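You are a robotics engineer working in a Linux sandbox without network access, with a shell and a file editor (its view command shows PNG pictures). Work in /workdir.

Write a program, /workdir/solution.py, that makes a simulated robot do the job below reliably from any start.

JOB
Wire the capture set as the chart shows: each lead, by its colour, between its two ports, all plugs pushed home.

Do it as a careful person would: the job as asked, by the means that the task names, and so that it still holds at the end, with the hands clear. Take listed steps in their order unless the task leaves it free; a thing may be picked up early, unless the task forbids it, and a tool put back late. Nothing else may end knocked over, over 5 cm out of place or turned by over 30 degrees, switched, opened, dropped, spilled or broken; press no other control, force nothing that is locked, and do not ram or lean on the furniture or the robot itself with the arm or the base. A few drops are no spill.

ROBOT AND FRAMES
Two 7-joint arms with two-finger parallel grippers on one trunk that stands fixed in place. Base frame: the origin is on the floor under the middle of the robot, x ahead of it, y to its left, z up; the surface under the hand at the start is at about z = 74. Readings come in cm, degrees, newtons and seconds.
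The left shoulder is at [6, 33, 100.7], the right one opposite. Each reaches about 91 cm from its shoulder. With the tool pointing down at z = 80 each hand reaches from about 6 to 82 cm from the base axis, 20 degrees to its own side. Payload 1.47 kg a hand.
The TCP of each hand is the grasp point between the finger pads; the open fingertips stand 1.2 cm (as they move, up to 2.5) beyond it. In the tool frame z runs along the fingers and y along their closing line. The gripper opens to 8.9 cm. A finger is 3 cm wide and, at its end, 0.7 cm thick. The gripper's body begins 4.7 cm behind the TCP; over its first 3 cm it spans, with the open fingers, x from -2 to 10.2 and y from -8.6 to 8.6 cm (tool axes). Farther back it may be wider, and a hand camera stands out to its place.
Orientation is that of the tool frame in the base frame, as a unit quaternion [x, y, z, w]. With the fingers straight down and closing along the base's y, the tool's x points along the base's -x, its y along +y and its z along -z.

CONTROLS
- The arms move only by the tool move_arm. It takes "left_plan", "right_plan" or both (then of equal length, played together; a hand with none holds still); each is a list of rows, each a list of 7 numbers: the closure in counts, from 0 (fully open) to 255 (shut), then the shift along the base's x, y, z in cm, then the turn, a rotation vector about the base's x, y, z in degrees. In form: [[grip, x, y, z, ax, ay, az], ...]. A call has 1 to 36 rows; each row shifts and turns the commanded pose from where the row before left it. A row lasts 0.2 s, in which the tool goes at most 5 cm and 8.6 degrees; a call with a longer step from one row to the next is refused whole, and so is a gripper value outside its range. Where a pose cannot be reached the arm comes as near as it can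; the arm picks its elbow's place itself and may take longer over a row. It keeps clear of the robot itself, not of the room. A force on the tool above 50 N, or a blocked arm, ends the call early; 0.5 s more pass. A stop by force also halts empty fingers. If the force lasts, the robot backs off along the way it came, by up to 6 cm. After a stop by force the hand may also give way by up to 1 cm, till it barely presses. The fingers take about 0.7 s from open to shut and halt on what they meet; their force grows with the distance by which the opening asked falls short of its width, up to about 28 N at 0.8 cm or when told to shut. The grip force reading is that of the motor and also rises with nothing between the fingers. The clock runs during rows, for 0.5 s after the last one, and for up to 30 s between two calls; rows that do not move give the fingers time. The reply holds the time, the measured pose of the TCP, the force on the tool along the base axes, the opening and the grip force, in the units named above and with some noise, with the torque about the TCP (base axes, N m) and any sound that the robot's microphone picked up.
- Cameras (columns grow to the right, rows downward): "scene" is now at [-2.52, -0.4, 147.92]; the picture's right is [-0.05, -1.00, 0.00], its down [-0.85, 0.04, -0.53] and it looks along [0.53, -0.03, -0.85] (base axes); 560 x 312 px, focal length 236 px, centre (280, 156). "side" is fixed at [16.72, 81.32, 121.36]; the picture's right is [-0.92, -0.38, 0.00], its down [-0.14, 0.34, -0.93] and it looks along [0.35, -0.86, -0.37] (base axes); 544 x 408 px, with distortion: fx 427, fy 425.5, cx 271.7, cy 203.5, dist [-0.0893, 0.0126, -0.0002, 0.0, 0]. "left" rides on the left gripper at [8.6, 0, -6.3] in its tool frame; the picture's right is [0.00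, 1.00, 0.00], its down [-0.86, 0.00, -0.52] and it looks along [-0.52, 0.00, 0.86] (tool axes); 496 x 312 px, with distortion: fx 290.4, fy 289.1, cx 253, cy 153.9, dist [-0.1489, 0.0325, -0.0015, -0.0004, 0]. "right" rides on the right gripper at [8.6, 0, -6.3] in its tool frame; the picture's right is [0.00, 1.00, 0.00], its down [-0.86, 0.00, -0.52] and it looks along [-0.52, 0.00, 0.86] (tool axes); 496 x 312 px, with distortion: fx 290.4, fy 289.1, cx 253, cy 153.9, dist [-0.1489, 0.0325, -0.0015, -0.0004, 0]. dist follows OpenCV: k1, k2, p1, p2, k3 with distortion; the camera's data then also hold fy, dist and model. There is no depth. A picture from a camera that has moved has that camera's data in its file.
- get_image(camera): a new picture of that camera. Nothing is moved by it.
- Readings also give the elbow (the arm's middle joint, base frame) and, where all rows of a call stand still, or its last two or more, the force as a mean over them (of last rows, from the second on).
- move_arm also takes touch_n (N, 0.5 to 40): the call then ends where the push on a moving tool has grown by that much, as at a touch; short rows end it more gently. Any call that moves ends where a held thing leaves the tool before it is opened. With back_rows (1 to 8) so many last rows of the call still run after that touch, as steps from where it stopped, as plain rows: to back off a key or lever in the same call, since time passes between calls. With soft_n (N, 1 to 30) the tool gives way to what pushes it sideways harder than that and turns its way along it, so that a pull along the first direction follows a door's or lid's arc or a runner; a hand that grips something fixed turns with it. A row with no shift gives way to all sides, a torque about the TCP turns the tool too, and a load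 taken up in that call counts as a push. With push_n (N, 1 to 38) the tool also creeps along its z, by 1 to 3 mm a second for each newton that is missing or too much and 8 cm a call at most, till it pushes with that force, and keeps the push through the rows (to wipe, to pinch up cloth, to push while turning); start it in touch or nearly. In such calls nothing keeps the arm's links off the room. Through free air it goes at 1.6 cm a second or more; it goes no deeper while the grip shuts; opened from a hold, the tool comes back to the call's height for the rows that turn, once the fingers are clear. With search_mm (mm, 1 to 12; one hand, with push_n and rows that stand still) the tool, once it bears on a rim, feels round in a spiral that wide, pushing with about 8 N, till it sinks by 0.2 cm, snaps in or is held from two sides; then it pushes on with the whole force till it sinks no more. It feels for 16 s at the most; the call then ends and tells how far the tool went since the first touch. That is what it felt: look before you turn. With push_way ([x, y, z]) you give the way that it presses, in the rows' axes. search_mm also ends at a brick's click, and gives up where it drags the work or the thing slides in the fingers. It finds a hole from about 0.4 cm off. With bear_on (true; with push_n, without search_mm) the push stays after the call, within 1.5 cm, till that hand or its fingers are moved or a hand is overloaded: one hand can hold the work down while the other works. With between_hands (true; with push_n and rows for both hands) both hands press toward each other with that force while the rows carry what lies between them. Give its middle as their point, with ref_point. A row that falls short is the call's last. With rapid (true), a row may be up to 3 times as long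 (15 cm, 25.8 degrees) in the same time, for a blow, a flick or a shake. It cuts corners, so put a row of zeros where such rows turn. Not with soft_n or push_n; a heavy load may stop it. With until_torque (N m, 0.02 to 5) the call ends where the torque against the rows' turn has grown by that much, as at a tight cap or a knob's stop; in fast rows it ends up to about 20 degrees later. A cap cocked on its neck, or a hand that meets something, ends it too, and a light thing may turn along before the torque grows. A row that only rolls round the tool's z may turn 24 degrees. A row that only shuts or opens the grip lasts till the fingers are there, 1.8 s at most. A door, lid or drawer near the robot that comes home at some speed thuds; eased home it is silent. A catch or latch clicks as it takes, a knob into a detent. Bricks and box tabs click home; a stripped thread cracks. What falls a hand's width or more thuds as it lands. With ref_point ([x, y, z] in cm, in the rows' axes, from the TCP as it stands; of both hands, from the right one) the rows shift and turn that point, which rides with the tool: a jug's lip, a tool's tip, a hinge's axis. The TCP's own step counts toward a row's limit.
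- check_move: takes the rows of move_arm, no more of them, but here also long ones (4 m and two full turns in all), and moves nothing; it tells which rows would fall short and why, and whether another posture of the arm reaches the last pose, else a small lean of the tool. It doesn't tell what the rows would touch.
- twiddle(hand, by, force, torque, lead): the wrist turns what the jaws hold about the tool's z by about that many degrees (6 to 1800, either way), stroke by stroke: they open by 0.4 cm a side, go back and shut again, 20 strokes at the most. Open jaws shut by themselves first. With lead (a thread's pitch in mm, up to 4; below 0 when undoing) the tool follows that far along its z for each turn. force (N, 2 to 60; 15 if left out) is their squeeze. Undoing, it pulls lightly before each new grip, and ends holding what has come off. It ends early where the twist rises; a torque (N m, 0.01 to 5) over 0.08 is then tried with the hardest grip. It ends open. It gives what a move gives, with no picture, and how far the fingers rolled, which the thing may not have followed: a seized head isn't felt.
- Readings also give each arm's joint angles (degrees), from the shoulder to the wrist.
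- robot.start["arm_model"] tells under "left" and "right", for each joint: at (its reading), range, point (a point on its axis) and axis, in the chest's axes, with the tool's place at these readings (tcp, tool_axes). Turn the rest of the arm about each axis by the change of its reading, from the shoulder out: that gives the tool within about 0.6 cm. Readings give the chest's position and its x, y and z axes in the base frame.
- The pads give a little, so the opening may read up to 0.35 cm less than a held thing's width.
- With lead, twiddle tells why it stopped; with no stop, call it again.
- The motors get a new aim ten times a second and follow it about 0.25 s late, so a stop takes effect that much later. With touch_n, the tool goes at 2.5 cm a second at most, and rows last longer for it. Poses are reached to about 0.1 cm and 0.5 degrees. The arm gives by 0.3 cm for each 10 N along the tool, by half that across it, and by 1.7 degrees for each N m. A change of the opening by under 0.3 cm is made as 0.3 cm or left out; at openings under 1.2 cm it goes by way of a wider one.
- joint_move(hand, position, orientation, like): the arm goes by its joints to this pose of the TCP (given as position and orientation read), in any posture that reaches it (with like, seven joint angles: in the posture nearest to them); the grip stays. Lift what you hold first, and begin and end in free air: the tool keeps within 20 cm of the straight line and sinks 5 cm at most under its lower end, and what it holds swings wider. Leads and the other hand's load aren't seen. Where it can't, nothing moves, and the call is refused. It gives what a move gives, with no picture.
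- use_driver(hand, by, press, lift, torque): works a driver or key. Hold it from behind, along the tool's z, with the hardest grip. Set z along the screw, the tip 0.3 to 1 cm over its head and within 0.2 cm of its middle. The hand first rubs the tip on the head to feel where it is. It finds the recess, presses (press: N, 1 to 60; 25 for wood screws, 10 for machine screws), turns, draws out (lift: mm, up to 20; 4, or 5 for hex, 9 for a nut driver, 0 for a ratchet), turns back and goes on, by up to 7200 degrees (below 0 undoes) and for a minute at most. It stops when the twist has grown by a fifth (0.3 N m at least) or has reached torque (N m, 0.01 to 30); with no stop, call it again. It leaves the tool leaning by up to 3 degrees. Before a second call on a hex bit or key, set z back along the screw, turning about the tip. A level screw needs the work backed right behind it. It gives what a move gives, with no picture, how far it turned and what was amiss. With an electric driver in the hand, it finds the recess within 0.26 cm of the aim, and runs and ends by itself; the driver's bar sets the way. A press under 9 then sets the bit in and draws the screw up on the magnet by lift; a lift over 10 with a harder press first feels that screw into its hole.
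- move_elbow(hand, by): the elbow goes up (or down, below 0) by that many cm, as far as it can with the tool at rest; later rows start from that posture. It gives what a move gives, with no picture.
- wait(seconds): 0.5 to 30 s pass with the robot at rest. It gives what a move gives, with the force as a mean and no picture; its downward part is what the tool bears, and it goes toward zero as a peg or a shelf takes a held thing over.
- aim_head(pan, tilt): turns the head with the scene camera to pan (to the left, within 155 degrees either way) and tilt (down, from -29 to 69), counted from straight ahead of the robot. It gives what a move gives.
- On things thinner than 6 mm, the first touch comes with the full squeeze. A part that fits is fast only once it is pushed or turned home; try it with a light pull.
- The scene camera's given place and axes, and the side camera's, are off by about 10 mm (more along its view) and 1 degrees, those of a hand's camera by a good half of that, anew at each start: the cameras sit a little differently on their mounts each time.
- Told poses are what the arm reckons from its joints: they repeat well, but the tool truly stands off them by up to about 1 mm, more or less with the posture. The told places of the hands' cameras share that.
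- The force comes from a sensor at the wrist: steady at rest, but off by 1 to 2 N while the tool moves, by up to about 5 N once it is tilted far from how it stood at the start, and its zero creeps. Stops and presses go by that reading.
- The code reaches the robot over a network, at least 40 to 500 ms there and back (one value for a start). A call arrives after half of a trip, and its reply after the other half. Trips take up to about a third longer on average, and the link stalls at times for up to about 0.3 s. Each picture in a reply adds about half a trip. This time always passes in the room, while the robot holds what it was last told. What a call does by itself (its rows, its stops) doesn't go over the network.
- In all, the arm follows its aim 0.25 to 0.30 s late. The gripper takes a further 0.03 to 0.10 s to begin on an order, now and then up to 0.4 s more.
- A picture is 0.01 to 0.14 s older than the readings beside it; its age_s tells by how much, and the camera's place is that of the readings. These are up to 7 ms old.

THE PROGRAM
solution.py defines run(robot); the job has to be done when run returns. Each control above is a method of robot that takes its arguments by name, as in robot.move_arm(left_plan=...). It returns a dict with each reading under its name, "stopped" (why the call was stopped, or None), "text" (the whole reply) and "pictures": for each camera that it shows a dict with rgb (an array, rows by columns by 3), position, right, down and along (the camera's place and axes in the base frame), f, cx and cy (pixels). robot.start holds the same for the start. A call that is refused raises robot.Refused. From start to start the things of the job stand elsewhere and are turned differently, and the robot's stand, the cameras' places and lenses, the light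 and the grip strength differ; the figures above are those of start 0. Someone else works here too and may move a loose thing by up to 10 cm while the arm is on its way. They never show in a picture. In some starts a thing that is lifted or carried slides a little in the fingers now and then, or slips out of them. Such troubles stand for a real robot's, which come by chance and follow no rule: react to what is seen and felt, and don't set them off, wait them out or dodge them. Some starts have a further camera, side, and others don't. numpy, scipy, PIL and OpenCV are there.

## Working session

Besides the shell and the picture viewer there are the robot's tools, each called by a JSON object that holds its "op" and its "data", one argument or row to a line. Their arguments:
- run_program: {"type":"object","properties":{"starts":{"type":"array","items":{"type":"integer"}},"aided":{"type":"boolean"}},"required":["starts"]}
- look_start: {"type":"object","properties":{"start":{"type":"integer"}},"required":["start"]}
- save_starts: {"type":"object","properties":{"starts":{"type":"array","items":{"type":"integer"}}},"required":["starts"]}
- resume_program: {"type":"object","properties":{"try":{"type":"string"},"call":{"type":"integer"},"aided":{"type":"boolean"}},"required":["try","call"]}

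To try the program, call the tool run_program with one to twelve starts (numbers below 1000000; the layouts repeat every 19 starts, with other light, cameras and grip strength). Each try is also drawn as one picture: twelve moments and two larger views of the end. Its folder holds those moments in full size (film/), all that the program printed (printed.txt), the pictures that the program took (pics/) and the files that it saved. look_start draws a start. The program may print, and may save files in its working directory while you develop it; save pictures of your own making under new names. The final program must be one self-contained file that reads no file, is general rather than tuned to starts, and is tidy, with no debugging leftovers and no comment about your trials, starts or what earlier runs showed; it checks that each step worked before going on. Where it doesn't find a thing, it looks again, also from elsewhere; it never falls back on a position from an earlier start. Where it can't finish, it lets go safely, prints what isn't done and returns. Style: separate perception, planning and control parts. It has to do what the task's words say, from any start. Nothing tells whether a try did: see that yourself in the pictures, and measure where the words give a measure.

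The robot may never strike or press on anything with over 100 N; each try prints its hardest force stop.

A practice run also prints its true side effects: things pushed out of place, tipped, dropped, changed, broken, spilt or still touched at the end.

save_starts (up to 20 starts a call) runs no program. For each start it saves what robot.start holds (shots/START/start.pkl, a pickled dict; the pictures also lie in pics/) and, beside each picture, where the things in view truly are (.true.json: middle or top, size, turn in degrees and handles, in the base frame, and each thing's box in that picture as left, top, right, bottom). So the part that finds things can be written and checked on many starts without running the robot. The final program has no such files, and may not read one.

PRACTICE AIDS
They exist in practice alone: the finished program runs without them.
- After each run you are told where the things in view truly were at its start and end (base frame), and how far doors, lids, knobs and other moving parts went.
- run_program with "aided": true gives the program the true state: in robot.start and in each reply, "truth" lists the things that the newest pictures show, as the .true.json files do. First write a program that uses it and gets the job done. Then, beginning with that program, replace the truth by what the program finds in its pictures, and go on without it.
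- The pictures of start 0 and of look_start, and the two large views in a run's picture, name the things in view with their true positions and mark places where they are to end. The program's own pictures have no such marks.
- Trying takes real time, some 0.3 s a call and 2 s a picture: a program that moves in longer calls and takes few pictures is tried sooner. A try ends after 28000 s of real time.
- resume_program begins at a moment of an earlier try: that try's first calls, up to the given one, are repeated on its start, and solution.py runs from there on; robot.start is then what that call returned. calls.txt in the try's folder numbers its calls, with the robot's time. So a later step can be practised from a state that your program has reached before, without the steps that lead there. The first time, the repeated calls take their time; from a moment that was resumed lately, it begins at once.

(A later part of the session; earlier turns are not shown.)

```bash
cd /workdir && cat src/e_plan.py
```

```text
# ======================================================================================
# Planning: postures
# ======================================================================================


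def within_reach(side, points, way=-UP):
    """Whether this hand, pointing that way, reaches the points and stays clear of the robot itself."""
    span = np.linalg.norm(points - way * WRIST_BEHIND_TCP - SHOULDER * [1, SIDES[side], 1], axis=-1)
    clear = (from_other_arm(side, points) > 20) & (points[..., 0] > NEAREST_X)
    return (span > WRIST_REACH[0]) & (span < WRIST_REACH[1]) & clear


def from_other_arm(side, points):
    return np.linalg.norm((points - SHOULDER * [1, -SIDES[side], 1])[..., :2], axis=-1)


def glide_steps(start, end, step, turn):
    """The number of equal steps from one pose to another, and the shift and the turn of each."""
    shift, swing = end[0] - start[0], (end[1] * start[1].inv()).as_rotvec(degrees=True)
    count = int(max(1, np.ceil(np.linalg.norm(shift) / step), np.ceil(np.linalg.norm(swing) / turn)))
    return count, shift / count, swing / count


class Kinematics:
    """An arm's joints, for many postures at once. Like the arm itself, they follow the tool with the
    least turning."""
    EASY_LOW = np.array([-60, -90, -10, 25, -100, -30, -155.0])
    EASY_HIGH = np.array([130, 90, -10, 160, 100, 150, 155.0])
    ELBOW_ROOM = (12.0, 52.0)
    LEVER = 20.0

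    def __init__(self, side, start):
        model, chest, chest_axes = start["arm_model"][side], start["chest position"], np.array(start["chest axes"])
        self.side = side
        self.zero = np.array(model["at"], float)
        self.points = np.array(model["point"]) @ chest_axes + chest
        self.axes = unit(np.array(model["axis"]) @ chest_axes)
        self.tcp = np.array(model["tcp"]) @ chest_axes + chest
        self.tool = (np.array(model["tool_axes"]) @ chest_axes).T
        self.low, self.high = np.array(model["range"], float).T + [[2], [-2]]

    def forward(self, postures, pose):
        """By how much the tool misses a pose; a point on each joint's axis; how each joint moves the tool."""
        turns = Rotation.from_rotvec((self.axes * (postures - self.zero)[..., None]).reshape(-1, 3), degrees=True)
        turns = turns.as_matrix().reshape(len(postures), -1, 3, 3)
        frame, shift, points, axes = np.tile(np.eye(3), (len(postures), 1, 1)), 0, [], []
        for k, (point, axis) in enumerate(zip(self.points, self.axes)):
            points.append(frame @ point + shift)
            axes.append(frame @ axis)
            frame = frame @ turns[:, k]
            shift = points[-1] - frame @ point
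        tcp, points, axes = frame @ self.tcp + shift, np.stack(points, 1), np.stack(axes, 1)
        askew = (pose[1] * Rotation.from_matrix(frame @ self.tool).inv()).as_rotvec()
        return (np.c_[pose[0] - tcp, self.LEVER * askew], points,
                np.concatenate([np.cross(axes, tcp[:, None] - points), self.LEVER * axes], 2))

    def toward(self, postures, pose, free):
        """The postures after one step toward a pose with the free joints."""
        miss, _, effects = self.forward(postures, pose)
        effects = effects * free[..., None]
        step = np.degrees(effects @ np.linalg.solve(effects.transpose(0, 2, 1) @ effects + np.eye(6), miss[..., None]))[..., 0]
        return postures + step / np.maximum(np.abs(step).max(1, keepdims=True) / 25, 1)

    def follow(self, postures, pose):
        for _ in range(2):
            wished = self.toward(postures, pose, np.ones_like(postures))
            postures = np.clip(wished, self.low, self.high)
            if (postures != wished).any():
                postures = np.clip(self.toward(postures, pose, postures == wished), self.low, self.high)
        return postures

    def effort(self, postures, pose):
        """How hard each posture is on the arm: over 100 where it falls short or crowds something."""
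        miss, points, _ = self.forward(postures, pose)
        strain = (postures - np.clip(postures, self.EASY_LOW, self.EASY_HIGH)) * [1, 1, 0.2, 1, 1, 1, 1]
        at_stop = np.maximum(6 - np.minimum(postures - self.low, self.high - postures), 0)
        elbow = points[:, 3, 1] * SIDES[self.side]
        elbow_out = np.maximum(self.ELBOW_ROOM[0] - elbow, elbow - self.ELBOW_ROOM[1])
        crowded = (elbow_out > 0) | (from_other_arm(self.side, np.vstack([points[0, 5], pose[0]])).min() < 17)
        return (np.linalg.norm(strain, axis=1) + 3 * at_stop.max(1) + 3 * np.maximum(elbow_out + 8, 0)
                + 300 * np.linalg.norm(miss, axis=1) + 100 * crowded)

    def postures(self, pose):
        """Postures that hold the tool at a pose, with the elbow swung from far on one side to far on the other."""
        pair, onward, found = np.array([[45.0, 0, -10, 100, 0, 80, 0]] * 2), np.outer([1, -1], np.eye(7)[2]), []
        for _ in range(16):
            pair = self.toward(pair, pose, np.arange(7) != 2)
        for _ in range(14):
            found.append(pair)
            idle = np.linalg.svd(self.forward(pair, pose)[2])[0][..., -1]
            onward = idle * np.sign((idle * onward).sum(1, keepdims=True))
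            pair = self.toward(pair + 14 * onward, pose, np.ones(7))
        found = np.array([pair[0] for pair in found[:0:-1]] + [pair[1] for pair in found])
        return np.c_[found[:, :-1], wrap(found[:, -1])]

    def course(self, poses):
        """The posture to begin in for going through the poses, and the greatest effort on the way.
        A posture counts as hard where one that differs a little from it would fail."""
        postures = first = self.follow(np.clip(self.postures(poses[0]), self.low, self.high), poses[0])
        efforts = self.effort(postures, poses[0])
        for start, end in itertools.pairwise(poses):
            count, shift, swing = glide_steps(start, end, 8, 15)
            for k in range(1, count + 1) if efforts.min() < 100 else []:
                pose = start[0] + k * shift, Rotation.from_rotvec(k * swing, degrees=True) * start[1]
                postures = self.follow(postures, pose)
                efforts = np.maximum(efforts, self.effort(postures, pose))
        efforts = np.maximum(efforts, np.minimum(0.7 * ndimage.maximum_filter1d(efforts, 3), 80))
        return first[efforts.argmin()], efforts.min()


def camera_pose(place, yaw, tilt):
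    """The tool's pose that puts its camera at a place, looking tilt degrees ahead of straight down."""
    rotation = tool_rotation(yaw, tilt - 31)
    return place - rotation.apply(CAMERA_ORIGIN), rotation


# ======================================================================================
# Planning: grasps
# ======================================================================================

PLUG_PITCH = 5.0
PLUG_PLAY = 1.2


def plug_grasp(plug):
    """The tool's pose that holds a plug from behind, the fingers just short of its front and its underside."""
    lean = np.radians(PLUG_PITCH)
    ahead = FINGERTIP * np.sin(lean) + FINGER_HALF_WIDTH * np.cos(lean)
    below = FINGERTIP * np.cos(lean) + FINGER_HALF_WIDTH * np.sin(lean)
    offset = [plug.kind.length / 2 - 0.5 - ahead, 0, below + 0.13 - plug.kind.height / 2]
    return plug.points(offset), tool_rotation(plug.yaw, plug.pitch + PLUG_PITCH)


def home_grasp(colour, port):
    """The tool's pose that holds a plug home in its port."""
    return plug_grasp(seated_plug(colour, port))


def hands_for_plug(colour, plug, port):
    poses = plug_grasp(plug), home_grasp(colour, port)
    return {side for side in SIDES if all(within_reach(side, at, turn.apply([0, 0, 1])) for at, turn in poses)}


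def finger_zone(plug):
    """The part of the bench that has to be bare for taking a plug."""
    side = (plug.kind.width + PLUG_PLAY) / 2 + FINGER_THICKNESS
    return placed(patch((-2.2, 2.0), (-side, side), 0.5), plug.centre, plug.yaw)


def overhead_cost(bench, from_clutter, point, yaw, gap):
    """How badly the gripper's body and camera crowd other things when the fingers are down at a point."""
    side = 4.6 + 0.45 * gap
    outline = np.vstack([patch((-2, 2), (-side, side), 1), patch((-10.2, -2), (-2.5, 2.5), 1)])
    room = bench.read(from_clutter, placed(outline, point, yaw))
    return 3 * max(1.2 - room.min(), 0) + 0.5 * (room < 0.1).sum()


def tightness(room):
    """The cost of coming down on a cable with only this much room beside the fingers."""
    return np.where(room < 0.15, np.inf, 8 * np.maximum(0.5 - room, 0))


@dataclass
class Pinch:
    """A place to take a cable, with the tool's yaw, the fingers' opening and the outline that they cover."""
    point: np.ndarray
    yaw: float
    gap: float
    jaws: np.ndarray
    off_middle: float
    cost: float

    def pose(self, height):
        """The tool's pose with the fingertips this far above the bench."""
        return self.point + UP * (height + FINGERTIP - CABLE_LEVEL), tool_rotation(self.yaw)


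def find_pinches(bench, lead, from_clutter, from_others, most_off_middle):
    """Places about the middle of a lead's cable where the fingers find room, the best first. A loop
    is shunned, as it would stay on the finger inside it."""
    count, span, square = len(lead.cable), int(FINGER_HALF_WIDTH / CABLE_STEP), patch((-1, 1), (-1, 1))
    own, area, looped, pinches = cKDTree(lead.cable[:, :2]), lead.area, lead.looped, []
    for k in range(2 * span, count - 2 * span, 2):
        off_middle = abs(k - count // 2) * CABLE_STEP
        chord = lead.cable[[k - span, k + span]]
        point, along = (chord.mean(0) + lead.cable[k]) / 2, bearing(chord[1] - chord[0])
        if off_middle > most_off_middle or looped[k] or point[0] < bench.front - 0.5:
            continue
        far = cKDTree(np.delete(area, np.s_[max(k - 5 * span, 0):min(k + 5 * span, count)], 0)[:, :2])
        for gap in (1.4, 1.8, 2.2):
            jaws = placed(square * [FINGER_HALF_WIDTH, gap / 2 + FINGER_THICKNESS, 0], point, along)
            pads = placed(square[np.abs(square[:, 1]) == 1] * [FINGER_HALF_WIDTH, gap / 2, 0], point, along)
            room = min(bench.read(from_others, jaws).min(), far.query(jaws[:, :2])[0].min() - CABLE_RADIUS)
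            own_room = own.query(pads[:, :2])[0].min() - CABLE_RADIUS
            cost = 0.4 * min(off_middle, 4 + 0.2 * off_middle) + tightness(room) + tightness(own_room + 0.25) - 0.5 * own_room
            if np.isfinite(cost):
                pinches += [Pinch(point, yaw, gap, jaws, off_middle, cost + overhead_cost(bench, from_clutter, point, yaw, gap))
                            for yaw in (along, along + 180)]
    return sorted(pinches, key=lambda pinch: pinch.cost)


def free_spot(bench, colour, port):
    """Where to put down a plug that is drawn out of a port: the place behind it with the most room."""
    room = bench.distance_to((bench.bare < 0.5) & (ndimage.maximum_filter(bench.shares[colour], 5) < 0.1))
    plugs = [Plug(KINDS[colour], np.array([*(port.place + shift)[:2], bench.height + KINDS[colour].height / 2]), 0.0)
             for shift in patch((-17, -10), (-6, 6), 1)]
    return max(plugs, key=lambda plug: min(bench.read(room, finger_zone(plug)).min(), 3) - 0.1 * abs(plug.centre - port.place)[1])


# ======================================================================================
# Planning: moving a lead
# ======================================================================================

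HANG = 20.5
LAID_REACH = 17.7
LAID_SPREAD = 9.0
LEAST_SLANT = 50


def plain_lead(colour, plugs):
    """A lead whose cable lies in a plain U behind two plugs."""
    first, second = (plug.tail for plug in plugs)
    depth = (CABLE_LENGTH - 0.5 * np.linalg.norm(first - second)) / 2
    angles = np.linspace(0, np.pi, 60)[:, None]
    cable = ((first + second) / 2 + np.cos(angles) * (first - second) / 2
             - np.abs(np.sin(angles)) ** 0.8 * depth * heading(plugs[0].yaw))
    return Lead(colour, plugs, evenly_spaced(cable, CABLE_STEP))


@dataclass(eq=False)
class Site:
    """A place to carry a lead to: where the middle of its cable comes to lie, and the way its plugs point.
    A lead lands flat only if it hangs from near its middle and is laid down across the fingers."""
    point: np.ndarray
    yaw: float
    most_off_middle = 3.0

    def outcome(self, lead):
        centres = placed([(LAID_REACH - 0.4, side * LAID_SPREAD / 2, 0) for side in (1, -1)], self.point, self.yaw)
        return plain_lead(lead.colour, [Plug(KINDS[lead.colour], centre, self.yaw) for centre in centres])

    def reached(self, side, points):
        """For each point of a cable, whether this hand can take it here."""
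        poses = self.point + np.array([UP * FINGERTIP, heading(self.yaw) * LAID_REACH + UP * (HANG + 8)])
        lifted = np.array([points + UP * FINGERTIP, points + [6, 0, HANG + 8]])
        return within_reach(side, poses).all() & within_reach(side, lifted).all(0)

    def swings(self, lead, pinch):
        """The angles by which the tool may swing on its way."""
        slant = wrap(lead.inward - pinch.yaw)
        short = wrap(self.yaw - pinch.yaw - np.copysign(np.clip(abs(slant), LEAST_SLANT, 180 - LEAST_SLANT), slant))
        return short, short - np.copysign(360, short)

    def course(self, lead, pinch, swing):
        """The tool's poses for peeling a lead off the bench, taking it over, and laying it down plugs first."""
        start = pinch.pose(0)[0]
        to_plugs = (np.mean([plug.centre for plug in lead.plugs], axis=0) - pinch.point) * [1, 1, 0]
        top = HANG + pinch.off_middle + 5 + max(CABLE_LENGTH - 1 - len(lead.cable) * CABLE_STEP, 0)
        peel = [(start + to_plugs * share + UP * top * height, tool_rotation(pinch.yaw))
                for share, height in ((0.15, 0.37), (0.5, 0.76), (0.6, 1))]
        up_the_leg = 0.75 * max(pinch.off_middle - 1.5, 0)
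        end = self.point + heading(self.yaw) * up_the_leg + UP * (FINGERTIP - CABLE_RADIUS)
        ahead = heading(self.yaw) * (LAID_REACH + 0.3 - up_the_leg)
        hang = end + ahead - heading(self.yaw) + UP * top
        over = [(peel[-1][0] + (hang - peel[-1][0]) * share, tool_rotation(pinch.yaw + swing * share))
                for share in (0.25, 0.5, 0.75, 1)]
        lay = [(end + ahead * (1 - np.cos(angle)) + UP * ((LAID_REACH + 1.3) * np.sin(angle) + 0.4), over[-1][1])
               for angle in np.radians([88, 75, 60, 45, 30, 15, 0])]
        return peel, over, lay

    @staticmethod
    def way_back(lead, pinch):
        """The tool's poses for laying a lifted lead down again where it was."""
        to_plugs = np.mean([plug.centre for plug in lead.plugs], axis=0) - pinch.point
        _, over, lay = Site(pinch.point, bearing(to_plugs)).course(lead, pinch, 0)
        return over[-1:] + lay[:-1]


@dataclass(eq=False)
class Tug:
    """A short drag over the bench, for a lead whose middle can't be got at: a turn about a pivot, and a shift."""
    pivot: np.ndarray
    turn: float
    shift: np.ndarray
    most_off_middle = 13.0

    def moved(self, points, share=1.0):
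        return placed(points - self.pivot, self.pivot + share * self.shift, share * self.turn)

    def outcome(self, lead):
        plugs = [replace(plug, centre=self.moved(plug.centre), yaw=plug.yaw + self.turn) for plug in lead.plugs]
        return Lead(lead.colour, plugs, self.moved(lead.cable))

    def reached(self, side, points):
        return within_reach(side, np.array([points, self.moved(points)]) + UP * FINGERTIP).all(0)

    def swings(self, lead, pinch):
        return [self.turn]

    def course(self, lead, pinch, swing):
        poses = [(self.moved(pinch.pose(height)[0], share), tool_rotation(pinch.yaw + swing * share))
                 for share, height in ((0, 1), (0.5, 1), (1, 1), (1, 0.3))]
        return poses[:1], poses[1:3], poses[2:]

    @staticmethod
    def way_back(lead, pinch):
        return [pinch.pose(1)]


def find_sites(bench, ports, lead, from_clutter):
    """Places for laying a lead: lanes that head for the ports, and places crosswise beside them."""
    face, left, right = ports[0].place[0], ports[0].place[1], ports[-1].place[1]
    level = bench.height + CABLE_RADIUS

    def usable(site):
        crowded = min(overhead_cost(bench, from_clutter, site.point, site.yaw + quarter, 2.2) for quarter in (90, -90))
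        return (any(site.reached(side, site.point) for side in SIDES) and not crowded
                and bench.read(from_clutter, site.outcome(lead).area).min() > 2)

    sites = [Site(np.array([face - 28, y, level]), 0.0) for y in np.arange(right - 2, left + 1, 2.0)]
    for side, end in ((1, left), (-1, right)):
        for beyond, yaw in ((0, 90), (3, 90), (7, 90), (24, -90), (28, -90), (33, -90)):
            choices = [Site(np.array([face - back, end + side * beyond, level]), side * yaw) for back in (23.5, 22, 20.5)]
            sites += list(filter(usable, choices))[:1]
    return list(filter(usable, sites))


def find_tugs(bench, lead, from_clutter):
    """Tugs that bring a lead no nearer to the things around it than is safe."""
    pivot = np.mean([plug.centre for plug in lead.plugs], axis=0)
    tugs = [Tug(pivot, turn, np.array([ahead, 0.0, 0.0]))
            for turn, ahead in itertools.product((0, 16, -16, 30, -30), (0, 4, -4)) if turn or ahead]
    least = min(bench.read(from_clutter, lead.area).min(), 1.5)
    return [tug for tug in tugs if bench.read(from_clutter, tug.outcome(lead).area).min() >= least]


# ======================================================================================
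# Planning: the order of work
# ======================================================================================


def distance(first, second):
    return cKDTree(first[:, :2]).query(second[:, :2])[0].min()


def first_move(lead, ports):
    """The cost of wiring a lead in the best order, the plug to begin with, and its port. That plug should
    neither drag the other one along nor end close before it, and the lead should not end twisted."""
    moves = []
    for (plug, other), (port, other_port) in itertools.product(*map(itertools.permutations, (lead.plugs, ports))):
        stretch = np.linalg.norm(seated_plug(lead.colour, port).tail - other.tail)
        side = np.sign(plug.centre[1] - other.centre[1])
        beside, twisted = side * (port.place[1] - other.centre[1]), side * (port.place[1] - other_port.place[1]) < 0
        reached = hands_for_plug(lead.colour, plug, port) and hands_for_plug(lead.colour, other, other_port)
        cost = (0.01 * stretch + 0.2 * max(stretch - 22, 0) + 0.6 * np.clip(8 - beside, 0, 8) + 2.5 * twisted
                + 20 * (not reached))
        moves.append((cost, plug, port))
    return min(moves, key=lambda move: move[0])


HERE, WIRED = "here", "wired"


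class Order:
    """Finds the cheapest run of moves and wirings that gets the loose leads into their ports.

    A lie is a lead's colour with where it is: HERE as it lies now, after a Tug, at a Site, or WIRED.
    covers holds the colours of an upper and a lower lead, surcharges are keyed by a colour and a deed,
    and barred holds the steps that the arms can't make, each a lie and a move.
    """

    def __init__(self, bench, leads, ports, row, clutter, covers, surcharges):
        self.bench, self.leads, self.ports, self.covers, self.surcharges = bench, leads, ports, covers, surcharges
        self.from_clutter = bench.distance_to(clutter)
        self.from_fixed = bench.room_among(clutter, set(KINDS) - set(leads))
        self.sites = find_sites(bench, row, next(iter(leads.values())), self.from_clutter)
        self.barred = set()
        for name in ("shape", "area", "tugs", "is_covered", "plug_room", "in_the_way", "wiring", "crowding", "is_at",
                     "hands", "pinches", "pinch_costs", "pinch_room"):
            setattr(self, name, functools.cache(getattr(self, name)))

    def shape(self, lie):
        colour, at = lie
        if at == WIRED:
            return plain_lead(colour, [seated_plug(colour, port) for port in self.ports[colour]])
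        return self.leads[colour] if at == HERE else at.outcome(self.leads[colour])

    def area(self, lie):
        return self.shape(lie).area

    def tugs(self, colour):
        return find_tugs(self.bench, self.leads[colour], self.from_clutter)

    @staticmethod
    def scatter(lie):
        """By how much a lead may come to lie otherwise than its shape."""
        return 0.0 if lie[1] in (HERE, WIRED) else 1.2

    def is_covered(self, lie, other):
        if (other[0], lie[0]) not in self.covers or any(isinstance(at, Site) or at == WIRED for _, at in (lie, other)):
            return False
        return distance(self.area(lie), self.area(other)) < 0.5

    def plug_room(self, lie, other=None):
        """The cost of taking a lead's plugs next to another lead, or next to what is fixed."""
        zone = np.vstack([finger_zone(plug) for plug in self.shape(lie).plugs])
        room = distance(self.area(other), zone) if other else self.bench.read(self.from_fixed, zone).min()
        return 6 * max(0.8 - room, 0) + (0 if lie[1] == HERE else 0.5 * max(2.3 - room, 0))

    def in_the_way(self, lie, other):
        """The cost of another loose lead lying where this one passes on its way to its ports."""
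        swept = ConvexHull(np.vstack([self.area(lie), self.area((lie[0], WIRED))])[:, :2]).equations
        beside = (self.area(other)[:, :2] @ swept[:, :2].T + swept[:, 2]).max(1).min()
        return 1.5 * np.clip(0.3 + self.scatter(other) - beside, 0, 4) + 8 * self.is_covered(lie, other)

    def wiring(self, lie):
        """The cost of wiring a lead, apart from the other loose leads."""
        lead = self.shape(lie)
        askew = max(abs(wrap(plug.yaw)) for plug in lead.plugs)
        cramped = min(distance(finger_zone(plug), np.vstack([lead.cable[16:-16], other.area]))
                      for plug, other in itertools.permutations(lead.plugs))
        overhead = sum(overhead_cost(self.bench, self.from_clutter, plug.centre - 2 * heading(plug.yaw), plug.yaw,
                                     plug.kind.width + PLUG_PLAY) for plug in lead.plugs)
        cost = (first_move(lead, self.ports[lead.colour])[0] + overhead + 0.03 * max(askew - 40, 0)
                + 6 * max(0.6 - cramped, 0) + self.plug_room(lie))
        if lie[1] == HERE:
            under_cable = min(self.bench.read(self.from_fixed, plug.top).min() for plug in lead.plugs) < 0.1
            cost += 5 * under_cable + self.surcharges[lead.colour, "wire"]
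        return cost

    def crowding(self, lie, other):
        """The cost of bringing a lead to lie next to another loose one, with the fingers at its middle."""
        lead = self.shape(lie)
        finger_room = distance(self.area(other), lead.middle[None]) - self.scatter(other)
        if isinstance(lie[1], Tug):
            return max(2 - distance(self.area(other), lead.cable[32:-32]), 0)
        room = distance(self.area(other), self.area(lie))
        return 0.5 * max(2 + self.scatter(other) - room, 0) + max(3.5 - finger_room, 0) if room > 0.6 else np.inf

    def is_at(self, colour, site):
        """Whether a lead already lies as it would at a site, and about as well."""
        away = cKDTree(self.area((colour, site))[:, :2]).query(self.area((colour, HERE))[:, :2])[0]
        return away.max() < 3 and self.wiring((colour, HERE)) < self.wiring((colour, site)) + 1.5

    def hands(self, site):
        return {side for side in SIDES if site.reached(side, site.point)}

    def pinches(self, lie, most_off_middle):
        return find_pinches(self.bench, self.shape(lie), self.from_clutter, self.from_fixed, most_off_middle)

    def pinch_costs(self, lie, move):
        """For each pinch of a lead, the cost of making a move with it."""
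        pinches = self.pinches(lie, move.most_off_middle)
        points = np.reshape([pinch.point for pinch in pinches], (-1, 3))
        reached = np.any([move.reached(side, points) for side in SIDES], axis=0)
        return np.where(reached, [max(pinch.cost, 0) for pinch in pinches], np.inf)

    def pinch_room(self, lie, most_off_middle, other):
        """For each pinch of a lead, the cost of another lead lying near it."""
        jaws = np.array([pinch.jaws[:, :2] for pinch in self.pinches(lie, most_off_middle)])
        if not len(jaws) or distance(self.area(lie), self.area(other)) > 5:
            return 0.0
        room = cKDTree(self.area(other)[:, :2]).query(jaws, distance_upper_bound=2)[0].min(1)
        return tightness(room - CABLE_RADIUS - 0.5 * self.scatter(lie))

    def lifting(self, lie, move, others):
        """The cost of taking a lead up for a move."""
        colour, at = lie
        cost = 1 + self.surcharges[colour, "move"]
        if isinstance(at, Site):
            return cost if at is not move and self.hands(at) & self.hands(move) else np.inf
        if (lie, move) in self.barred or at == HERE and isinstance(move, Site) and self.is_at(colour, move):
            return np.inf
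        pinching = self.pinch_costs(lie, move) + sum(self.pinch_room(lie, move.most_off_middle, other) for other in others)
        tangle = 2 * sum(self.is_covered(lie, other) for other in others) + self.leads[colour].is_looped
        return (cost + pinching.min(initial=np.inf) + (4 if isinstance(move, Site) else 2) * tangle
                + self.surcharges[colour, type(move)] * (at == HERE))

    def bar(self, lie, move):
        """Rules a step out, together with those that go to about the same place."""
        self.barred |= {(lie, move)} | {(lie, site) for site in self.sites if isinstance(move, Site)
                                        and site.yaw == move.yaw and np.linalg.norm(site.point - move.point) < 5}

    def steps(self, state):
        """The steps that can follow a state, each a lie and a move or WIRED, with their costs."""
        for lie in state:
            colour, at = lie
            if at == WIRED:
                continue
            others = [other for other in state if other != lie]
            loose = [other for other in others if other[1] != WIRED]
            yield lie, WIRED, (self.wiring(lie) + sum(self.plug_room(lie, other) for other in others)
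                               + sum(self.in_the_way(lie, other) for other in loose))
            costs = {site: self.lifting(lie, site, others) for site in self.sites}
            if at == HERE and min(costs.values(), default=np.inf) > 4 + self.surcharges[colour, "move"]:
                costs |= {tug: self.lifting(lie, tug, others) for tug in self.tugs(colour)}
            for move, cost in costs.items():
                if np.isfinite(cost):
                    yield lie, move, cost + sum(self.crowding((colour, move), other) for other in loose)

    def best(self):
        """The cheapest run of steps."""
        def least_left(state):
            return sum(min(self.wiring(lie), 1.2) for lie in state if lie[1] != WIRED)

        queue, done, ties = [(0.0, 0, 0.0, tuple((colour, HERE) for colour in self.leads), ())], set(), itertools.count(1)
        while True:
            _, _, cost, state, run = heapq.heappop(queue)
            if all(at == WIRED for _, at in state):
                DEBUG.append((round(float(cost), 2), len(done), " ".join(_show((lie[0], move)) for lie, move in run)))
                return run
            if state in done:
                continue
            done.add(state)
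            for lie, move, price in self.steps(state):
                after = tuple((lie[0], move) if old == lie else old for old in state)
                if np.isfinite(price) and after not in done:
                    total = cost + price
                    heapq.heappush(queue, (total + least_left(after), next(ties), total, after, (*run, (lie, move))))
```

```bash
cd /workdir && cat src/f_arm.py
```

```text
# ======================================================================================
# Control: the arms
# ======================================================================================

MOST_PUSH = 20.0


class Setback(Exception):
    """A step did not work; the job may go on after a fresh look."""


class Arm:
    """One arm with its gripper and its camera."""

    def __init__(self, robot, side):
        self.robot, self.side, self.reading = robot, side, robot.start
        self.kinematics = Kinematics(side, robot.start)
        self.closure = 0.0
        self.parked = self.heard_snap = False
        self.idle_force = np.zeros(3)
        self.mount_error = self.bench_chroma = None

    @property
    def position(self):
        return np.array(self.reading[f"{self.side}_position"])

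    @property
    def rotation(self):
        return Rotation.from_quat(self.reading[f"{self.side}_orientation"])

    @property
    def pose(self):
        return self.position, self.rotation

    @property
    def gap(self):
        return self.reading[f"{self.side}_finger_gap"]

    @property
    def force(self):
        force = self.reading.get(f"{self.side}_mean force", self.reading[f"{self.side}_contact_force"])
        return force - self.idle_force

    def row(self, shift=(0, 0, 0), swing=(0, 0, 0)):
        return [self.closure, *map(float, shift), *map(float, swing)]

    def still(self, count):
        return [self.row()] * count

    def rows(self, poses, step):
        """Rows that lead through the poses in straight lines."""
        rows = []
        for start, end in itertools.pairwise([self.pose, *poses]):
            count, shift, swing = glide_steps(start, end, step, 8)
            rows += [self.row(shift, swing)] * count
        return rows

    def play(self, rows, **options):
        """Plays rows; returns why they were stopped, if they were."""
        self.parked = False
        for first in range(0, len(rows), 36):
            self.reading = self.robot.move_arm(**{f"{self.side}_plan": rows[first:first + 36]}, **options)
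            self.heard_snap |= "snap" in str(self.reading.get("heard"))
            if self.reading["stopped"]:
                return self.reading["stopped"]
        return None

    def glide(self, *poses, step=3.0, rest=0, within=0.8):
        """Goes through poses in free air, and has to end within that distance of the last."""
        stopped = self.play(self.rows(poses, step) + self.still(rest))
        if not stopped and np.linalg.norm(self.position - poses[-1][0]) > within / 3:
            stopped = self.play(self.rows(poses[-1:], step) + self.still(rest))
        if stopped or np.linalg.norm(self.position - poses[-1][0]) > within:
            raise Setback(f"the {self.side} hand did not get where it was sent: {stopped or 'out of reach'}")

    def shift(self, by, step=3.0):
        """Goes by that much in free air, or as far as it can."""
        stopped = self.play(self.rows([(self.position + by, self.rotation)], step))
        if stopped:
            raise Setback(f"the {self.side} hand was stopped: {stopped}")

    def feel_to(self, pose, step=0.2, force=3.0):
        """Goes slowly to a pose; tells whether it touched something on the way."""
        return bool(self.play(self.rows([pose], step), touch_n=force))

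    def grip(self, gap):
        closure = float(np.interp(gap, [0, 1.56, 2.63, 3.67, 5.38, FULLY_OPEN], [255, 210, 180, 150, 100, 0]))
        if closure != self.closure:
            self.closure = closure
            self.play(self.still(2))

    @contextlib.contextmanager
    def holding(self, way_back):
        """While this lasts, a setback puts what is still held back where it was taken, by way of these poses."""
        origin = self.pose
        try:
            yield
        except Setback:
            self.play(self.still(4))
            if self.gap > 0.1:
                up = np.r_[self.position[:2], max(self.position[2], way_back[0][0][2])], self.rotation
                if not self.play(self.rows([up, *way_back], 1.5)):
                    self.feel_to(origin, step=0.3)
            raise

    def prepare_push(self):
        """Takes the force at rest as zero and begins to listen for a snap."""
        self.play(self.still(3))
        self.idle_force = self.idle_force + self.force
        self.heard_snap = False

    def push(self, farthest, rim=-np.inf):
        """Pushes the held plug along x in small steps, giving way to the sides, until it snaps, bears the
        most force, is at the farthest x, or is held up before the rim's x. Then it eases off."""
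        aim = self.position
        for _ in range(16):
            shift = np.r_[np.clip(0.08 * (MOST_PUSH + 2 + self.force[0]), 0.1, 0.35), 0.05 * self.force[1:]]
            stopped = self.play([self.row(shift)] + self.still(2))
            aim, x, push = aim + shift, self.position[0], -self.force[0]
            DEBUG.append(('   step', self.position - [farthest - 0.6, 0, 0], self.force.round(), self.heard_snap))
            if stopped or self.heard_snap or x > farthest or push > (MOST_PUSH if x > rim else MOST_PUSH / 2):
                break
        self.play(([] if stopped else [self.row(self.position - aim)]) + self.still(2))
        DEBUG.append(('   eased', self.force.round()))

    def feel_for_hole(self):
        self.play(self.still(3), push_n=9, push_way=[1, 0, 0], search_mm=5)
        DEBUG.append(('search', self.position, self.force, self.reading.get(f'the {self.side} tool went since the first touch'), (self.reading['stopped'] or '')[28:90]))

    def is_near(self, pose, posture):
        """Whether a short glide brings the arm to a pose, and about into a posture."""
        postures = np.array([self.reading[f"{self.side}_joint angles"], posture])
        own, wished = self.kinematics.follow(self.kinematics.follow(postures, pose), pose)
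        return not self.parked and np.linalg.norm(self.position - pose[0]) < 8 and np.abs(own - wished).max() < 7

    def travel(self, pose, posture=None):
        """Goes by the joints to a pose high above the bench; tells whether there was a way."""
        like = self.kinematics.course([pose])[0] if posture is None else posture
        try:
            self.reading = self.robot.joint_move(hand=self.side, position=pose[0].tolist(),
                                                 orientation=pose[1].as_quat().tolist(), like=like.tolist())
        except self.robot.Refused:
            return False
        self.parked = False
        if self.reading["stopped"]:
            raise Setback(f"the {self.side} arm was stopped: {self.reading['stopped']}")
        return True

    def picture(self):
        return self.robot.get_image(camera=self.side)["pictures"][self.side]

    def pictures_open_and_shut(self):
        pictures = {}
        for gap in (0, FULLY_OPEN) if self.closure > 127 else (FULLY_OPEN, 0):
            self.grip(gap)
            pictures[gap] = self.picture()
        return pictures[FULLY_OPEN], pictures[0]

    def view(self, picture=None):
        return View(picture or self.picture(), self.mount_error, self.bench_chroma)


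class Hands:
    """The two arms: one works at a time, while the other waits high up at its own side."""

    def __init__(self, robot, bench):
        self.arms = [Arm(robot, side) for side in SIDES]
        self.bench = bench

    def above(self, pose):
        """The pose, raised to where the hand passes over everything on the bench."""
        return np.array([*pose[0][:2], max(pose[0][2], self.bench.height + 19)]), pose[1]

    def travel(self, arm, pose, posture=None):
        """Takes an arm to a high pose, if need be by way of a place over the middle of the bench."""
        rise = self.above(arm.pose)[0] - arm.position
        if rise[2] > 1:
            arm.shift(rise)
        if not arm.travel(pose, posture):
            between = np.array([40, 12 * SIDES[arm.side], self.bench.height + 36]), tool_rotation(45 * SIDES[arm.side])
            if not (arm.travel(between) and arm.travel(pose, posture)):
                raise Setback(f"the {arm.side} arm found no way")

    def park(self, arm):
        if not arm.parked:
            self.travel(arm, (np.array([27.0, 42 * SIDES[arm.side], 136]), tool_rotation(70 * SIDES[arm.side])))
            arm.parked = True

    def ways(self, courses):
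        """The ways to go through one of these courses of poses, the easiest first: each an arm, the
        course's number and the posture to begin in."""
        found = []
        for arm, (number, poses) in itertools.product(self.arms, enumerate(courses)):
            posture, effort = arm.kinematics.course([self.above(poses[0]), *poses])
            if effort < 100:
                found.append((effort + 15 * arm.parked, arm, number, posture))
        return [way[1:] for way in sorted(found, key=lambda way: way[0])]

    def bring(self, arm, pose, posture, gap=None):
        """Brings an arm to a pose from above, with the other one out of its way and the fingers at a gap."""
        for other in self.arms:
            if other is not arm:
                self.park(other)
        if arm.mount_error is None:
            self.calibrate(arm)
        if gap:
            arm.grip(gap)
        if not arm.is_near(pose, posture):
            self.travel(arm, self.above(pose), posture)
        if np.linalg.norm(arm.position - pose[0]) > 0.3 or (pose[1] * arm.rotation.inv()).magnitude() > 0.03:
            arm.glide(pose, rest=1)

    def go(self, *poses, gap=None):
        """Brings the arm that does it most easily to one of these poses, and returns that arm."""
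        for arm, number, posture in self.ways([[pose] for pose in poses]):
            with contextlib.suppress(Setback):
                self.bring(arm, poses[number], posture, gap)
                return arm
        raise Setback("no arm gets to that place")

    def calibrate(self, arm):
        """Learns how an arm's camera sits and what colour the bench has in it, with the fingers seen
        against the bench."""
        for x, y in ((36, 0), (33, 8), (39, -8), (31, -14)):
            pose = np.array([x, y, self.bench.height + 34]), tool_rotation(0, -40)
            self.travel(arm, pose)
            pictures = arm.pictures_open_and_shut()
            arm.mount_error = find_mount_error(*pictures)
            if arm.mount_error is not None:
                arm.bench_chroma = bench_colour(past_the_fingers(*pictures), pose[0] - UP * 34)
                return
        raise Setback(f"the {arm.side} camera does not show its fingers clearly")

    def let_go(self):
        """Whatever went wrong: opens the fingers if they hold something, and gets clear."""
        for arm in self.arms:
            if not arm.parked:
                arm.play(arm.still(1))
                if arm.closure == 255:
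                    arm.grip(arm.gap + 1.0)
                arm.play(arm.rows([self.above(arm.pose)], 2))
```

```bash
cd /workdir && cat src/g_job.py
```

```text
# ======================================================================================
# Control: looking
# ======================================================================================

HOVER = 8.0


class Scene:
    """What is known of the bench, and the looks that find it out."""

    def __init__(self, robot):
        self.bench = Bench(NOMINAL_TABLE)
        self.hands = Hands(robot, self.bench)
        self.face = None
        self.row = []
        self.ports = {}
        self.leads = {}
        self.crossings = {}

    @property
    def unwired(self):
        return [colour for colour, ports in self.ports.items() if not all(port.filled for port in ports)]

    @property
    def clutter(self):
        return self.bench.clutter(self.leads.values()) & (self.bench.cells[..., 0] > self.face - 30)

    def look_down(self, x, y, height=42.0):
        """Maps the bench from above a point."""
        place = np.array([x, y, self.bench.height + height])
        arm = self.hands.go(camera_pose(place, 0, 3), camera_pose(place, 180, -3))
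        self.bench.update(arm.view(past_the_fingers(*arm.pictures_open_and_shut())), place, 0.85 * height)

    def feel_bench(self):
        """Takes the bench's height from a touch at a bare spot."""
        room = self.bench.distance_to(self.bench.bare < 0.5)
        spots = placed(patch((-22, -14), (-12, 12), 1), [self.face, 0, self.bench.height], 0)
        spot = spots[self.bench.read(room, spots).argmax()]
        arm = self.hands.go(*((spot + UP * (FINGERTIP + 3), tool_rotation(yaw)) for yaw in (0, 180)), gap=1.5)
        arm.grip(0)
        if not arm.feel_to((spot + UP * (FINGERTIP - 3), arm.rotation)):
            raise Setback("the bench was not felt")
        self.bench.set_height(arm.position[2] - FINGERTIP)

    def look_ahead(self, back, y, height, pitch):
        pose = np.array([self.face - back, y, self.bench.height + height]), tool_rotation(0, pitch)
        return self.hands.go(pose, gap=FULLY_OPEN)

    def learn_wiring(self, middle):
        """Reads the chart and finds the ports that it speaks of, looking about a y."""
        for back, aside in ((13, 2), (10, 0), (14, 8), (12, -5), (18, 2)):
            chart = read_chart(self.look_ahead(back, middle + aside, 31, 58).picture())
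            if chart:
                break
        else:
            raise Setback("the chart could not be read")
        for back, stands in ((8, (26, 14, 2, -10, -22)), (9, (-36, -26, -16, -6, 4, 14, 24, 34))):
            views = [self.look_ahead(back, middle + aside, 15, 32).view() for aside in stands]
            face = find_face(views, self.bench.height, self.face + np.arange(-3, 2, 0.25))
            row = find_ports(views, face, self.bench.height, 2 * len(chart))
            if row and all(row[k].is_round == KINDS[colour].round_port for colour in chart for k in chart[colour]):
                self.face, self.row, self.bench.front = face, row, face - BENCH_DEPTH
                self.ports = {colour: [row[k] for k in chart[colour]] for colour in chart}
                return
        raise Setback("the ports were not found")

    def get_bearings(self):
        """Finds the bench, the chart and the ports."""
        for arm in self.hands.arms:
            self.hands.park(arm)
        self.look_down(40, 0, 46)
        self.face = self.bench.back_edge()
        leads = filter(None, (find_lead(self.bench, colour) for colour in KINDS))
        middle = np.mean([plug.centre[1] for lead in leads for plug in lead.plugs] or [0])
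        self.feel_bench()
        self.learn_wiring(middle)
        self.look_down(self.face - 19, self.row[-1].place[1] - 12)
        self.look_down(self.face - 19, self.row[0].place[1] - 8)

    def survey(self, y):
        """Finds every lead that is not wired yet, looking first above a y, then from elsewhere."""
        middle = np.mean([port.place[1] for port in self.row]) - 5
        first = np.clip(y, middle - 22, middle + 8)
        for back, y, height in ((19, first, 42), (19, middle - 22, 42), (19, middle + 14, 42), (15, first, 32),
                                (27, first, 40), (24, middle, 36), (14, middle + 14, 32), (14, middle - 10, 32)):
            with contextlib.suppress(Setback):
                self.look_down(self.face - back, y, height)
            found = {colour: find_lead(self.bench, colour) for colour in self.unwired}
            self.leads = {colour: lead for colour, lead in found.items() if lead}
            if len(self.leads) == len(found):
                break
        for colour in found.keys() - self.leads.keys():
            if not any(port.filled for port in self.ports[colour]) and (lead := find_lead(self.bench, colour, heaped=True)):
                self.leads[colour] = lead
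        for colour, lead in self.leads.items():
            for port in self.ports[colour]:
                if min(np.linalg.norm((plug.centre - port.place)[:2]) for plug in lead.plugs) > 4:
                    port.set_filled(False)

    def look_at_crossing(self, first, second):
        """The colours of the upper and the lower of two leads that meet; both ways round if they are woven."""
        points = meeting_points(first, second)
        place = (points.min(0) + points.max(0)) / 2 + UP * 25
        view = self.hands.go(camera_pose(place, 0, 0), camera_pose(place, 180, 0), gap=FULLY_OPEN).view()
        return {(upper.colour, lower.colour) for upper, lower in ((first, second), (second, first))
                if lies_under(view, lower, upper)}

    def covers(self):
        """The colours of the upper and the lower lead wherever two loose ones cross."""
        for pair in itertools.combinations(sorted(self.leads), 2):
            first, second = (self.leads[colour] for colour in pair)
            if not len(meeting_points(first, second)):
                self.crossings.pop(pair, None)
            elif pair not in self.crossings:
                with contextlib.suppress(Setback):
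                    self.crossings[pair] = self.look_at_crossing(first, second)
                    DEBUG.append(('cross', pair, self.crossings[pair]))
        return set().union(*self.crossings.values())

    def forget(self, lead):
        """Drops what is known of how a lead lies."""
        self.bench.forget(lead)
        self.crossings = {pair: order for pair, order in self.crossings.items() if lead.colour not in pair}


# ======================================================================================
# Control: moving a lead
# ======================================================================================

Way = collections.namedtuple("Way", "cost arm pinch course posture")


def choose_way(scene, lead, move, arms, gone=()):
    """The best way for one of these arms to make a move with a lead, once the leads of some colours are
    gone; None if there is none."""
    clutter, options, best = scene.clutter, [], None
    from_clutter = scene.bench.distance_to(clutter)
    from_others = scene.bench.room_among(clutter, set(KINDS) - {lead.colour, *gone})
    for pinch in find_pinches(scene.bench, lead, from_clutter, from_others, move.most_off_middle):
        alike = any(abs(wrap(pinch.yaw - other.yaw)) < 90 and np.linalg.norm(pinch.point - other.point) < 0.8
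                    for other in options)
        if not alike and any(move.reached(arm.side, pinch.point) for arm in arms):
            options.append(pinch)
    for pinch, arm in itertools.product(options[:24], arms):
        for swing in move.swings(lead, pinch) if move.reached(arm.side, pinch.point) else []:
            peel, over, lay = course = move.course(lead, pinch, swing)
            cost = (pinch.cost + abs(swing) / 300 + 0.2 * arm.parked
                    + overhead_cost(scene.bench, from_clutter, lay[-1][0], pinch.yaw + swing, pinch.gap))
            if cost < (best.cost if best else 10):
                down = pinch.pose(0)
                posture, effort = arm.kinematics.course([scene.hands.above(down), down, peel[-1], *over, *lay[::3]])
                if effort < 100 and not (best and best.cost < cost + effort / 40):
                    best = Way(cost + effort / 40, arm, pinch, course, posture)
    return best


def take_cable(arm, pinch):
    """Feels down to the bench on both sides of a cable and shuts the fingers on it."""
    arm.glide(pinch.pose(2.5), step=2)
    arm.feel_to(pinch.pose(-0.5))
    DEBUG.append(('down', arm.position - pinch.pose(0)[0]))
    arm.shift(UP * 0.08)
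    arm.grip(0)
    DEBUG.append(('gap', arm.gap))
    if not 0.1 < arm.gap < 0.5:
        raise Setback("the fingers did not get the cable alone")


def move_lead(scene, lead, move, way):
    """Looks at a lead's cable from near by, takes it, and brings the lead to lie as the move has it."""
    arm = way.arm
    for _ in range(3):
        seen_from = way.pinch
        scene.hands.bring(arm, seen_from.pose(HOVER), way.posture, FULLY_OPEN)
        view = arm.view()
        scene.bench.update(view, seen_from.point, 5.5)
        lead = followed(view, lead, seen_from.point)
        if not lead:
            raise Setback("the lead is not where it was seen")
        scene.leads[lead.colour] = lead
        way = choose_way(scene, lead, move, [arm])
        if not way:
            raise Setback("the fingers find no room at the cable")
        if np.linalg.norm(way.pinch.point - seen_from.point) < 2.5 and abs(wrap(way.pinch.yaw - seen_from.yaw)) < 50:
            break
    else:
        raise Setback("there is no steady place to take the cable")
    DEBUG.append(('pinch', arm.side, way.pinch.point, way.pinch.yaw, way.pinch.gap, way.pinch.off_middle, float(way.pinch.cost)))
    scene.hands.bring(arm, way.pinch.pose(HOVER), way.posture, way.pinch.gap)
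    take_cable(arm, way.pinch)
    scene.forget(lead)
    peel, over, lay = way.course
    with arm.holding(move.way_back(lead, way.pinch)):
        arm.glide(*peel, step=2, within=4)
        arm.glide(*over, step=2, rest=4, within=4)
    arm.glide(*lay[:-1], step=1.5, within=2)
    arm.feel_to(lay[-1], step=0.4, force=6)
    arm.grip(2.2)
    arm.shift(UP * 3, step=1.5)


# ======================================================================================
# Control: plugging in
# ======================================================================================

OVERTRAVEL = 0.6
INSERTION_TILTS = (0.5, -3, 4, -6.5, 7.5)


def raised(pose, height, back=0.0):
    return pose[0] + [-back, 0, height], pose[1]


def tilted(pose, pivot, angle):
    """A pose that faces along x, turned nose up about a point."""
    turn = Rotation.from_euler("y", -angle, degrees=True)
    return pivot + turn.apply(pose[0] - pivot), turn * pose[1]


def take_plug(arm, plug, pose):
    """Comes down on a plug and shuts the fingers on it. Returns by how much the grasp is higher than
    meant, as it is where a finger comes to rest on a cable."""
    arm.glide(raised(pose, 2), step=2)
    if arm.feel_to(pose, step=0.25, force=4):
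        arm.shift(UP * 0.06)
    high = arm.position[2] - pose[0][2]
    if high > 0.5:
        raise Setback("the fingers met something beside the plug")
    arm.grip(0)
    DEBUG.append(('gap', arm.gap, high))
    if abs(arm.gap - plug.kind.width) > 0.22:
        raise Setback("the fingers did not get the plug squarely")
    return high


def release_plug(arm, plug, home):
    """Lets go of a plug in its port and goes to where the camera sees it well."""
    arm.grip(plug.kind.width + 0.8)
    arm.glide(raised((arm.position, home[1]), 3, back=0.5), raised(home, HOVER, back=1), step=1.5, rest=1)


def hover_over_port(scene, colour, port):
    return scene.hands.go(raised(home_grasp(colour, port), HOVER, back=1), gap=KINDS[colour].width + 0.8)


def unplug(scene, colour, port):
    """Draws a plug out of its port and puts it down on the bench."""
    plug, home = seated_plug(colour, port), home_grasp(colour, port)
    spot = plug_grasp(free_spot(scene.bench, colour, port))
    arm = hover_over_port(scene, colour, port)
    out = standing_out(arm.view(), colour, port)
    if out is not None:
        take_plug(arm, plug, raised(home, 0, back=out))
        arm.glide(raised(home, 0, back=3), step=0.5)
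        arm.glide(raised(home, 2, back=5), raised(spot, 3), step=2)
        arm.feel_to(spot)
        arm.grip(plug.kind.width + 0.8)
        arm.shift(UP * 3, step=1.5)
    port.set_filled(False)


def see_home(scene, arm, colour, port, pushed):
    """Looks at a port from above and pushes its plug on until it is home; tells whether it had to.
    Right after a push, a plug is home if it has snapped in and is seen close to the port's face."""
    plug, home = seated_plug(colour, port), home_grasp(colour, port)
    for pushes in range(4):
        out = standing_out(arm.view(), colour, port)
        if out is None:
            port.set_filled(False)
            raise Setback(f"the {colour} plug is not in its port")
        if (pushed or pushes) and (port.snapped and out < 0.35 or pushes > 1 and out < 0.2):
            port.leeway = max(out + 0.1, 0.2)
        if out < port.leeway:
            return pushes > 0
        if pushes < 3:
            take_plug(arm, plug, raised(home, 0, back=out))
            arm.prepare_push()
            arm.push(home[0][0] + OVERTRAVEL)
            port.snapped |= arm.heard_snap
            release_plug(arm, plug, home)
    unplug(scene, colour, port)
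    raise Setback(f"the {colour} plug does not go home")


def insert(arm, kind, port, home):
    """Pushes the plug that is held before a port into it until it snaps in, and tells whether it did.
    A plug that is held up at the rim feels round for the hole; one that jams inside is drawn back and
    tried again with its tip raised or lowered."""
    for tilt in INSERTION_TILTS:
        pose = tilted(home, port.place, tilt)
        arm.feel_to(raised(pose, 0, back=kind.tip + 0.4), step=0.3, force=6)
        farthest, rim = pose[0][0] + OVERTRAVEL, pose[0][0] - kind.tip + 0.1
        DEBUG.append(('tilt', tilt, pose[0]))
        arm.prepare_push()
        arm.push(farthest, rim)
        if not arm.heard_snap and arm.position[0] < rim + 0.15:
            arm.feel_for_hole()
            arm.push(farthest)
        if arm.heard_snap:
            return True
        arm.shift([-kind.tip - 1, 0, 0], step=0.5)
    return False


def approach_plug(scene, colour, plug, home):
    """Brings the hand that can take a plug home over it, looking at it from the side on the way;
    returns the arm and the plug as it truly lies."""
    pose = plug_grasp(plug)
    between = [(pose[0] + (home[0] - pose[0]) * share + UP * 6, tool_rotation(wrap(plug.yaw) * (1 - share), PLUG_PITCH))
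               for share in (0.33, 0.67)]
    from_clutter = scene.bench.distance_to(scene.clutter)
    looks = {aside: raised((pose[0] + aside * heading(plug.yaw + 90), pose[1]), HOVER + 2) for aside in (13, -13, 9, -9, 0)}
    room = {aside: scene.bench.read(from_clutter, look[0][None])[0] for aside, look in looks.items()}
    for aside in sorted(looks, key=lambda aside: -abs(aside) - 0.1 * room[aside]):
        ways = scene.hands.ways([[looks[aside], pose, *between, home]]) if room[aside] > 6.5 or not aside else []
        if ways:
            break
    else:
        raise Setback(f"no hand reaches both the {colour} plug and its port")
    arm, _, posture = ways[0]
    scene.hands.bring(arm, looks[aside], posture, plug.kind.width + PLUG_PLAY)
    from_the_side = arm.view()
    arm.glide(raised(pose, HOVER), rest=1)
    from_above = arm.view()
    fitted, amiss = fit_plug(from_above, colour, plug)
    pitch = find_pitch([from_above, from_the_side], colour, fitted) if aside else 0.0
    DEBUG.append(('stereo', aside, pitch))
    if pitch:
        fitted, amiss = fit_plug(from_above, colour, replace(fitted, pitch=pitch).resting_on(scene.bench.height))
    DEBUG.append(('fit', arm.side, fitted.centre, fitted.yaw, amiss, fitted.centre - plug.centre))
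    if amiss > 0.3:
        raise Setback(f"the {colour} plug is not where it was seen")
    return arm, fitted


def plug_in(scene, lead, plug, port):
    """Takes a loose plug to its port and pushes it home."""
    home = home_grasp(lead.colour, port)
    arm, plug = approach_plug(scene, lead.colour, plug, home)
    held_home = raised(home, take_plug(arm, plug, plug_grasp(plug)))
    scene.forget(lead)
    with arm.holding([raised(arm.pose, 7), raised(arm.pose, 2)]):
        arm.glide(raised(arm.pose, 1, back=0.7), raised(arm.pose, 7, back=1),
                  raised(held_home, 5, back=plug.kind.tip + 2.9), step=2)
        arm.glide(raised(held_home, 0, back=plug.kind.tip + 1.4), step=1.5)
        if not insert(arm, plug.kind, port, held_home):
            raise Setback(f"the {lead.colour} plug does not go into its port")
    port.set_filled(True, snapped=True)
    release_plug(arm, plug, home)
    see_home(scene, arm, lead.colour, port, pushed=True)


def inspect(scene):
    """Looks at every port; tells whether all plugs were found home without another push."""
    colours = {port: colour for colour, ports in scene.ports.items() for port in ports}
    return not any([see_home(scene, hover_over_port(scene, colours[port], port), colours[port], port, pushed=False)
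                    for port in scene.row])


# ======================================================================================
# Control: the job
# ======================================================================================

MOST_STEPS = 70
MOST_SETBACKS_IN_A_ROW = 12


class Job:
    """Looks, plans one step, does it, and looks again, until every plug is home."""

    def __init__(self, robot):
        self.scene = Scene(robot)
        self.moves, self.failures = collections.Counter(), collections.Counter()
        self.deed, self.changed_y = (None, "look"), 0.0
        self.done = False

    def surcharges(self):
        """What makes deeds dearer: that they have failed, or that a lead has been moved often."""
        dearer = collections.Counter({deed: count ** 2 for deed, count in self.failures.items()})
        dearer.update({(colour, "move"): 0.5 * (count - 1) for colour, count in self.moves.items()})
        return dearer

    def plan(self):
        """The lead to go on with, where it is to go and, for a move, the way to make it: the first step
        of the cheapest order that the arms can carry out."""
        scene = self.scene
        order = Order(scene.bench, scene.leads, scene.ports, scene.row, scene.clutter, scene.covers(), self.surcharges())
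        while True:
            run = order.best()
            ways = {(lie, move): choose_way(scene, order.shape(lie), move, scene.hands.arms, scene.leads if k else ())
                    for k, (lie, move) in enumerate(run) if move != WIRED and not isinstance(lie[1], Site)}
            if all(ways.values()):
                return order.shape(run[0][0]), run[0][1], ways.get(run[0])
            for step in ways:
                if not ways[step]:
                    DEBUG.append(('barred', _show((step[0][0], step[1]))))
                    order.bar(*step)

    def wire(self, lead, plug, port):
        self.deed, self.changed_y = (lead.colour, "wire"), lead.middle[1]
        plug_in(self.scene, lead, plug, port)

    def move(self, lead, move, way):
        self.deed, self.changed_y = (lead.colour, type(move)), lead.middle[1]
        try:
            move_lead(self.scene, lead, move, way)
        except Setback:
            self.scene.bench.shun(way.pinch.point)
            raise
        self.changed_y = move.outcome(lead).area[:, 1].mean()
        self.moves[lead.colour] += 1
        for deed in ("wire", Site, Tug):
            del self.failures[lead.colour, deed]

    def finish(self, colour, filled, empty):
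        """Wires the second plug of a lead; where that can't be done, takes the first one out again."""
        lead = self.scene.leads.get(colour)
        if lead and self.failures[colour, "wire"] < 3:
            self.wire(lead, max(lead.plugs, key=lambda plug: np.linalg.norm(plug.centre - filled.place)), empty)
        else:
            self.deed, self.changed_y = (colour, "unplug"), filled.place[1]
            unplug(self.scene, colour, filled)

    def work_on_leads(self):
        """Finishes a lead that is half wired, or else does the first step of the cheapest order."""
        scene = self.scene
        scene.survey(self.changed_y)
        for colour in scene.unwired:
            empty, other = sorted(scene.ports[colour], key=lambda port: port.filled)
            if other.filled:
                self.finish(colour, other, empty)
                return
        if not scene.leads:
            raise Setback("no loose lead is to be seen")
        lead, move, way = self.plan()
        if move == WIRED:
            self.wire(lead, *first_move(lead, scene.ports[lead.colour])[1:])
        else:
            self.move(lead, move, way)

    def step(self):
        self.deed = None, "look"
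        if not self.scene.ports:
            self.scene.get_bearings()
            self.changed_y = np.mean([port.place[1] for port in self.scene.row])
        elif self.scene.unwired:
            self.work_on_leads()
        else:
            self.done = inspect(self.scene)
        del self.failures[self.deed]
        self.scene.bench.shunned[:] = False

    def work(self):
        setbacks = 0
        for _ in range(MOST_STEPS):
            try:
                self.step()
                setbacks = 0
            except Exception as trouble:  # a refused call or a senseless picture is a setback like any other
                print(f"Setback: {trouble}.")
                setbacks += 1
                self.failures[self.deed] += 1
                self.scene.crossings.clear()
                self.scene.hands.let_go()
            if self.done or setbacks >= MOST_SETBACKS_IN_A_ROW:
                return

    def leave(self):
        """Takes both hands clear and tells how the job stands."""
        for arm in self.scene.hands.arms:
            with contextlib.suppress(Setback):
                self.scene.hands.park(arm)
        unwired = self.scene.unwired if self.scene.ports else list(KINDS)
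        if self.done:
            print("Done: all plugs were seen home in their ports.")
        elif unwired:
            print(f"Not done: these leads are not wired: {', '.join(unwired)}.")
        else:
            print("Not done: not every plug was seen to be home.")


def run(robot):
    job = Job(robot)
    job.work()
    job.leave()
```

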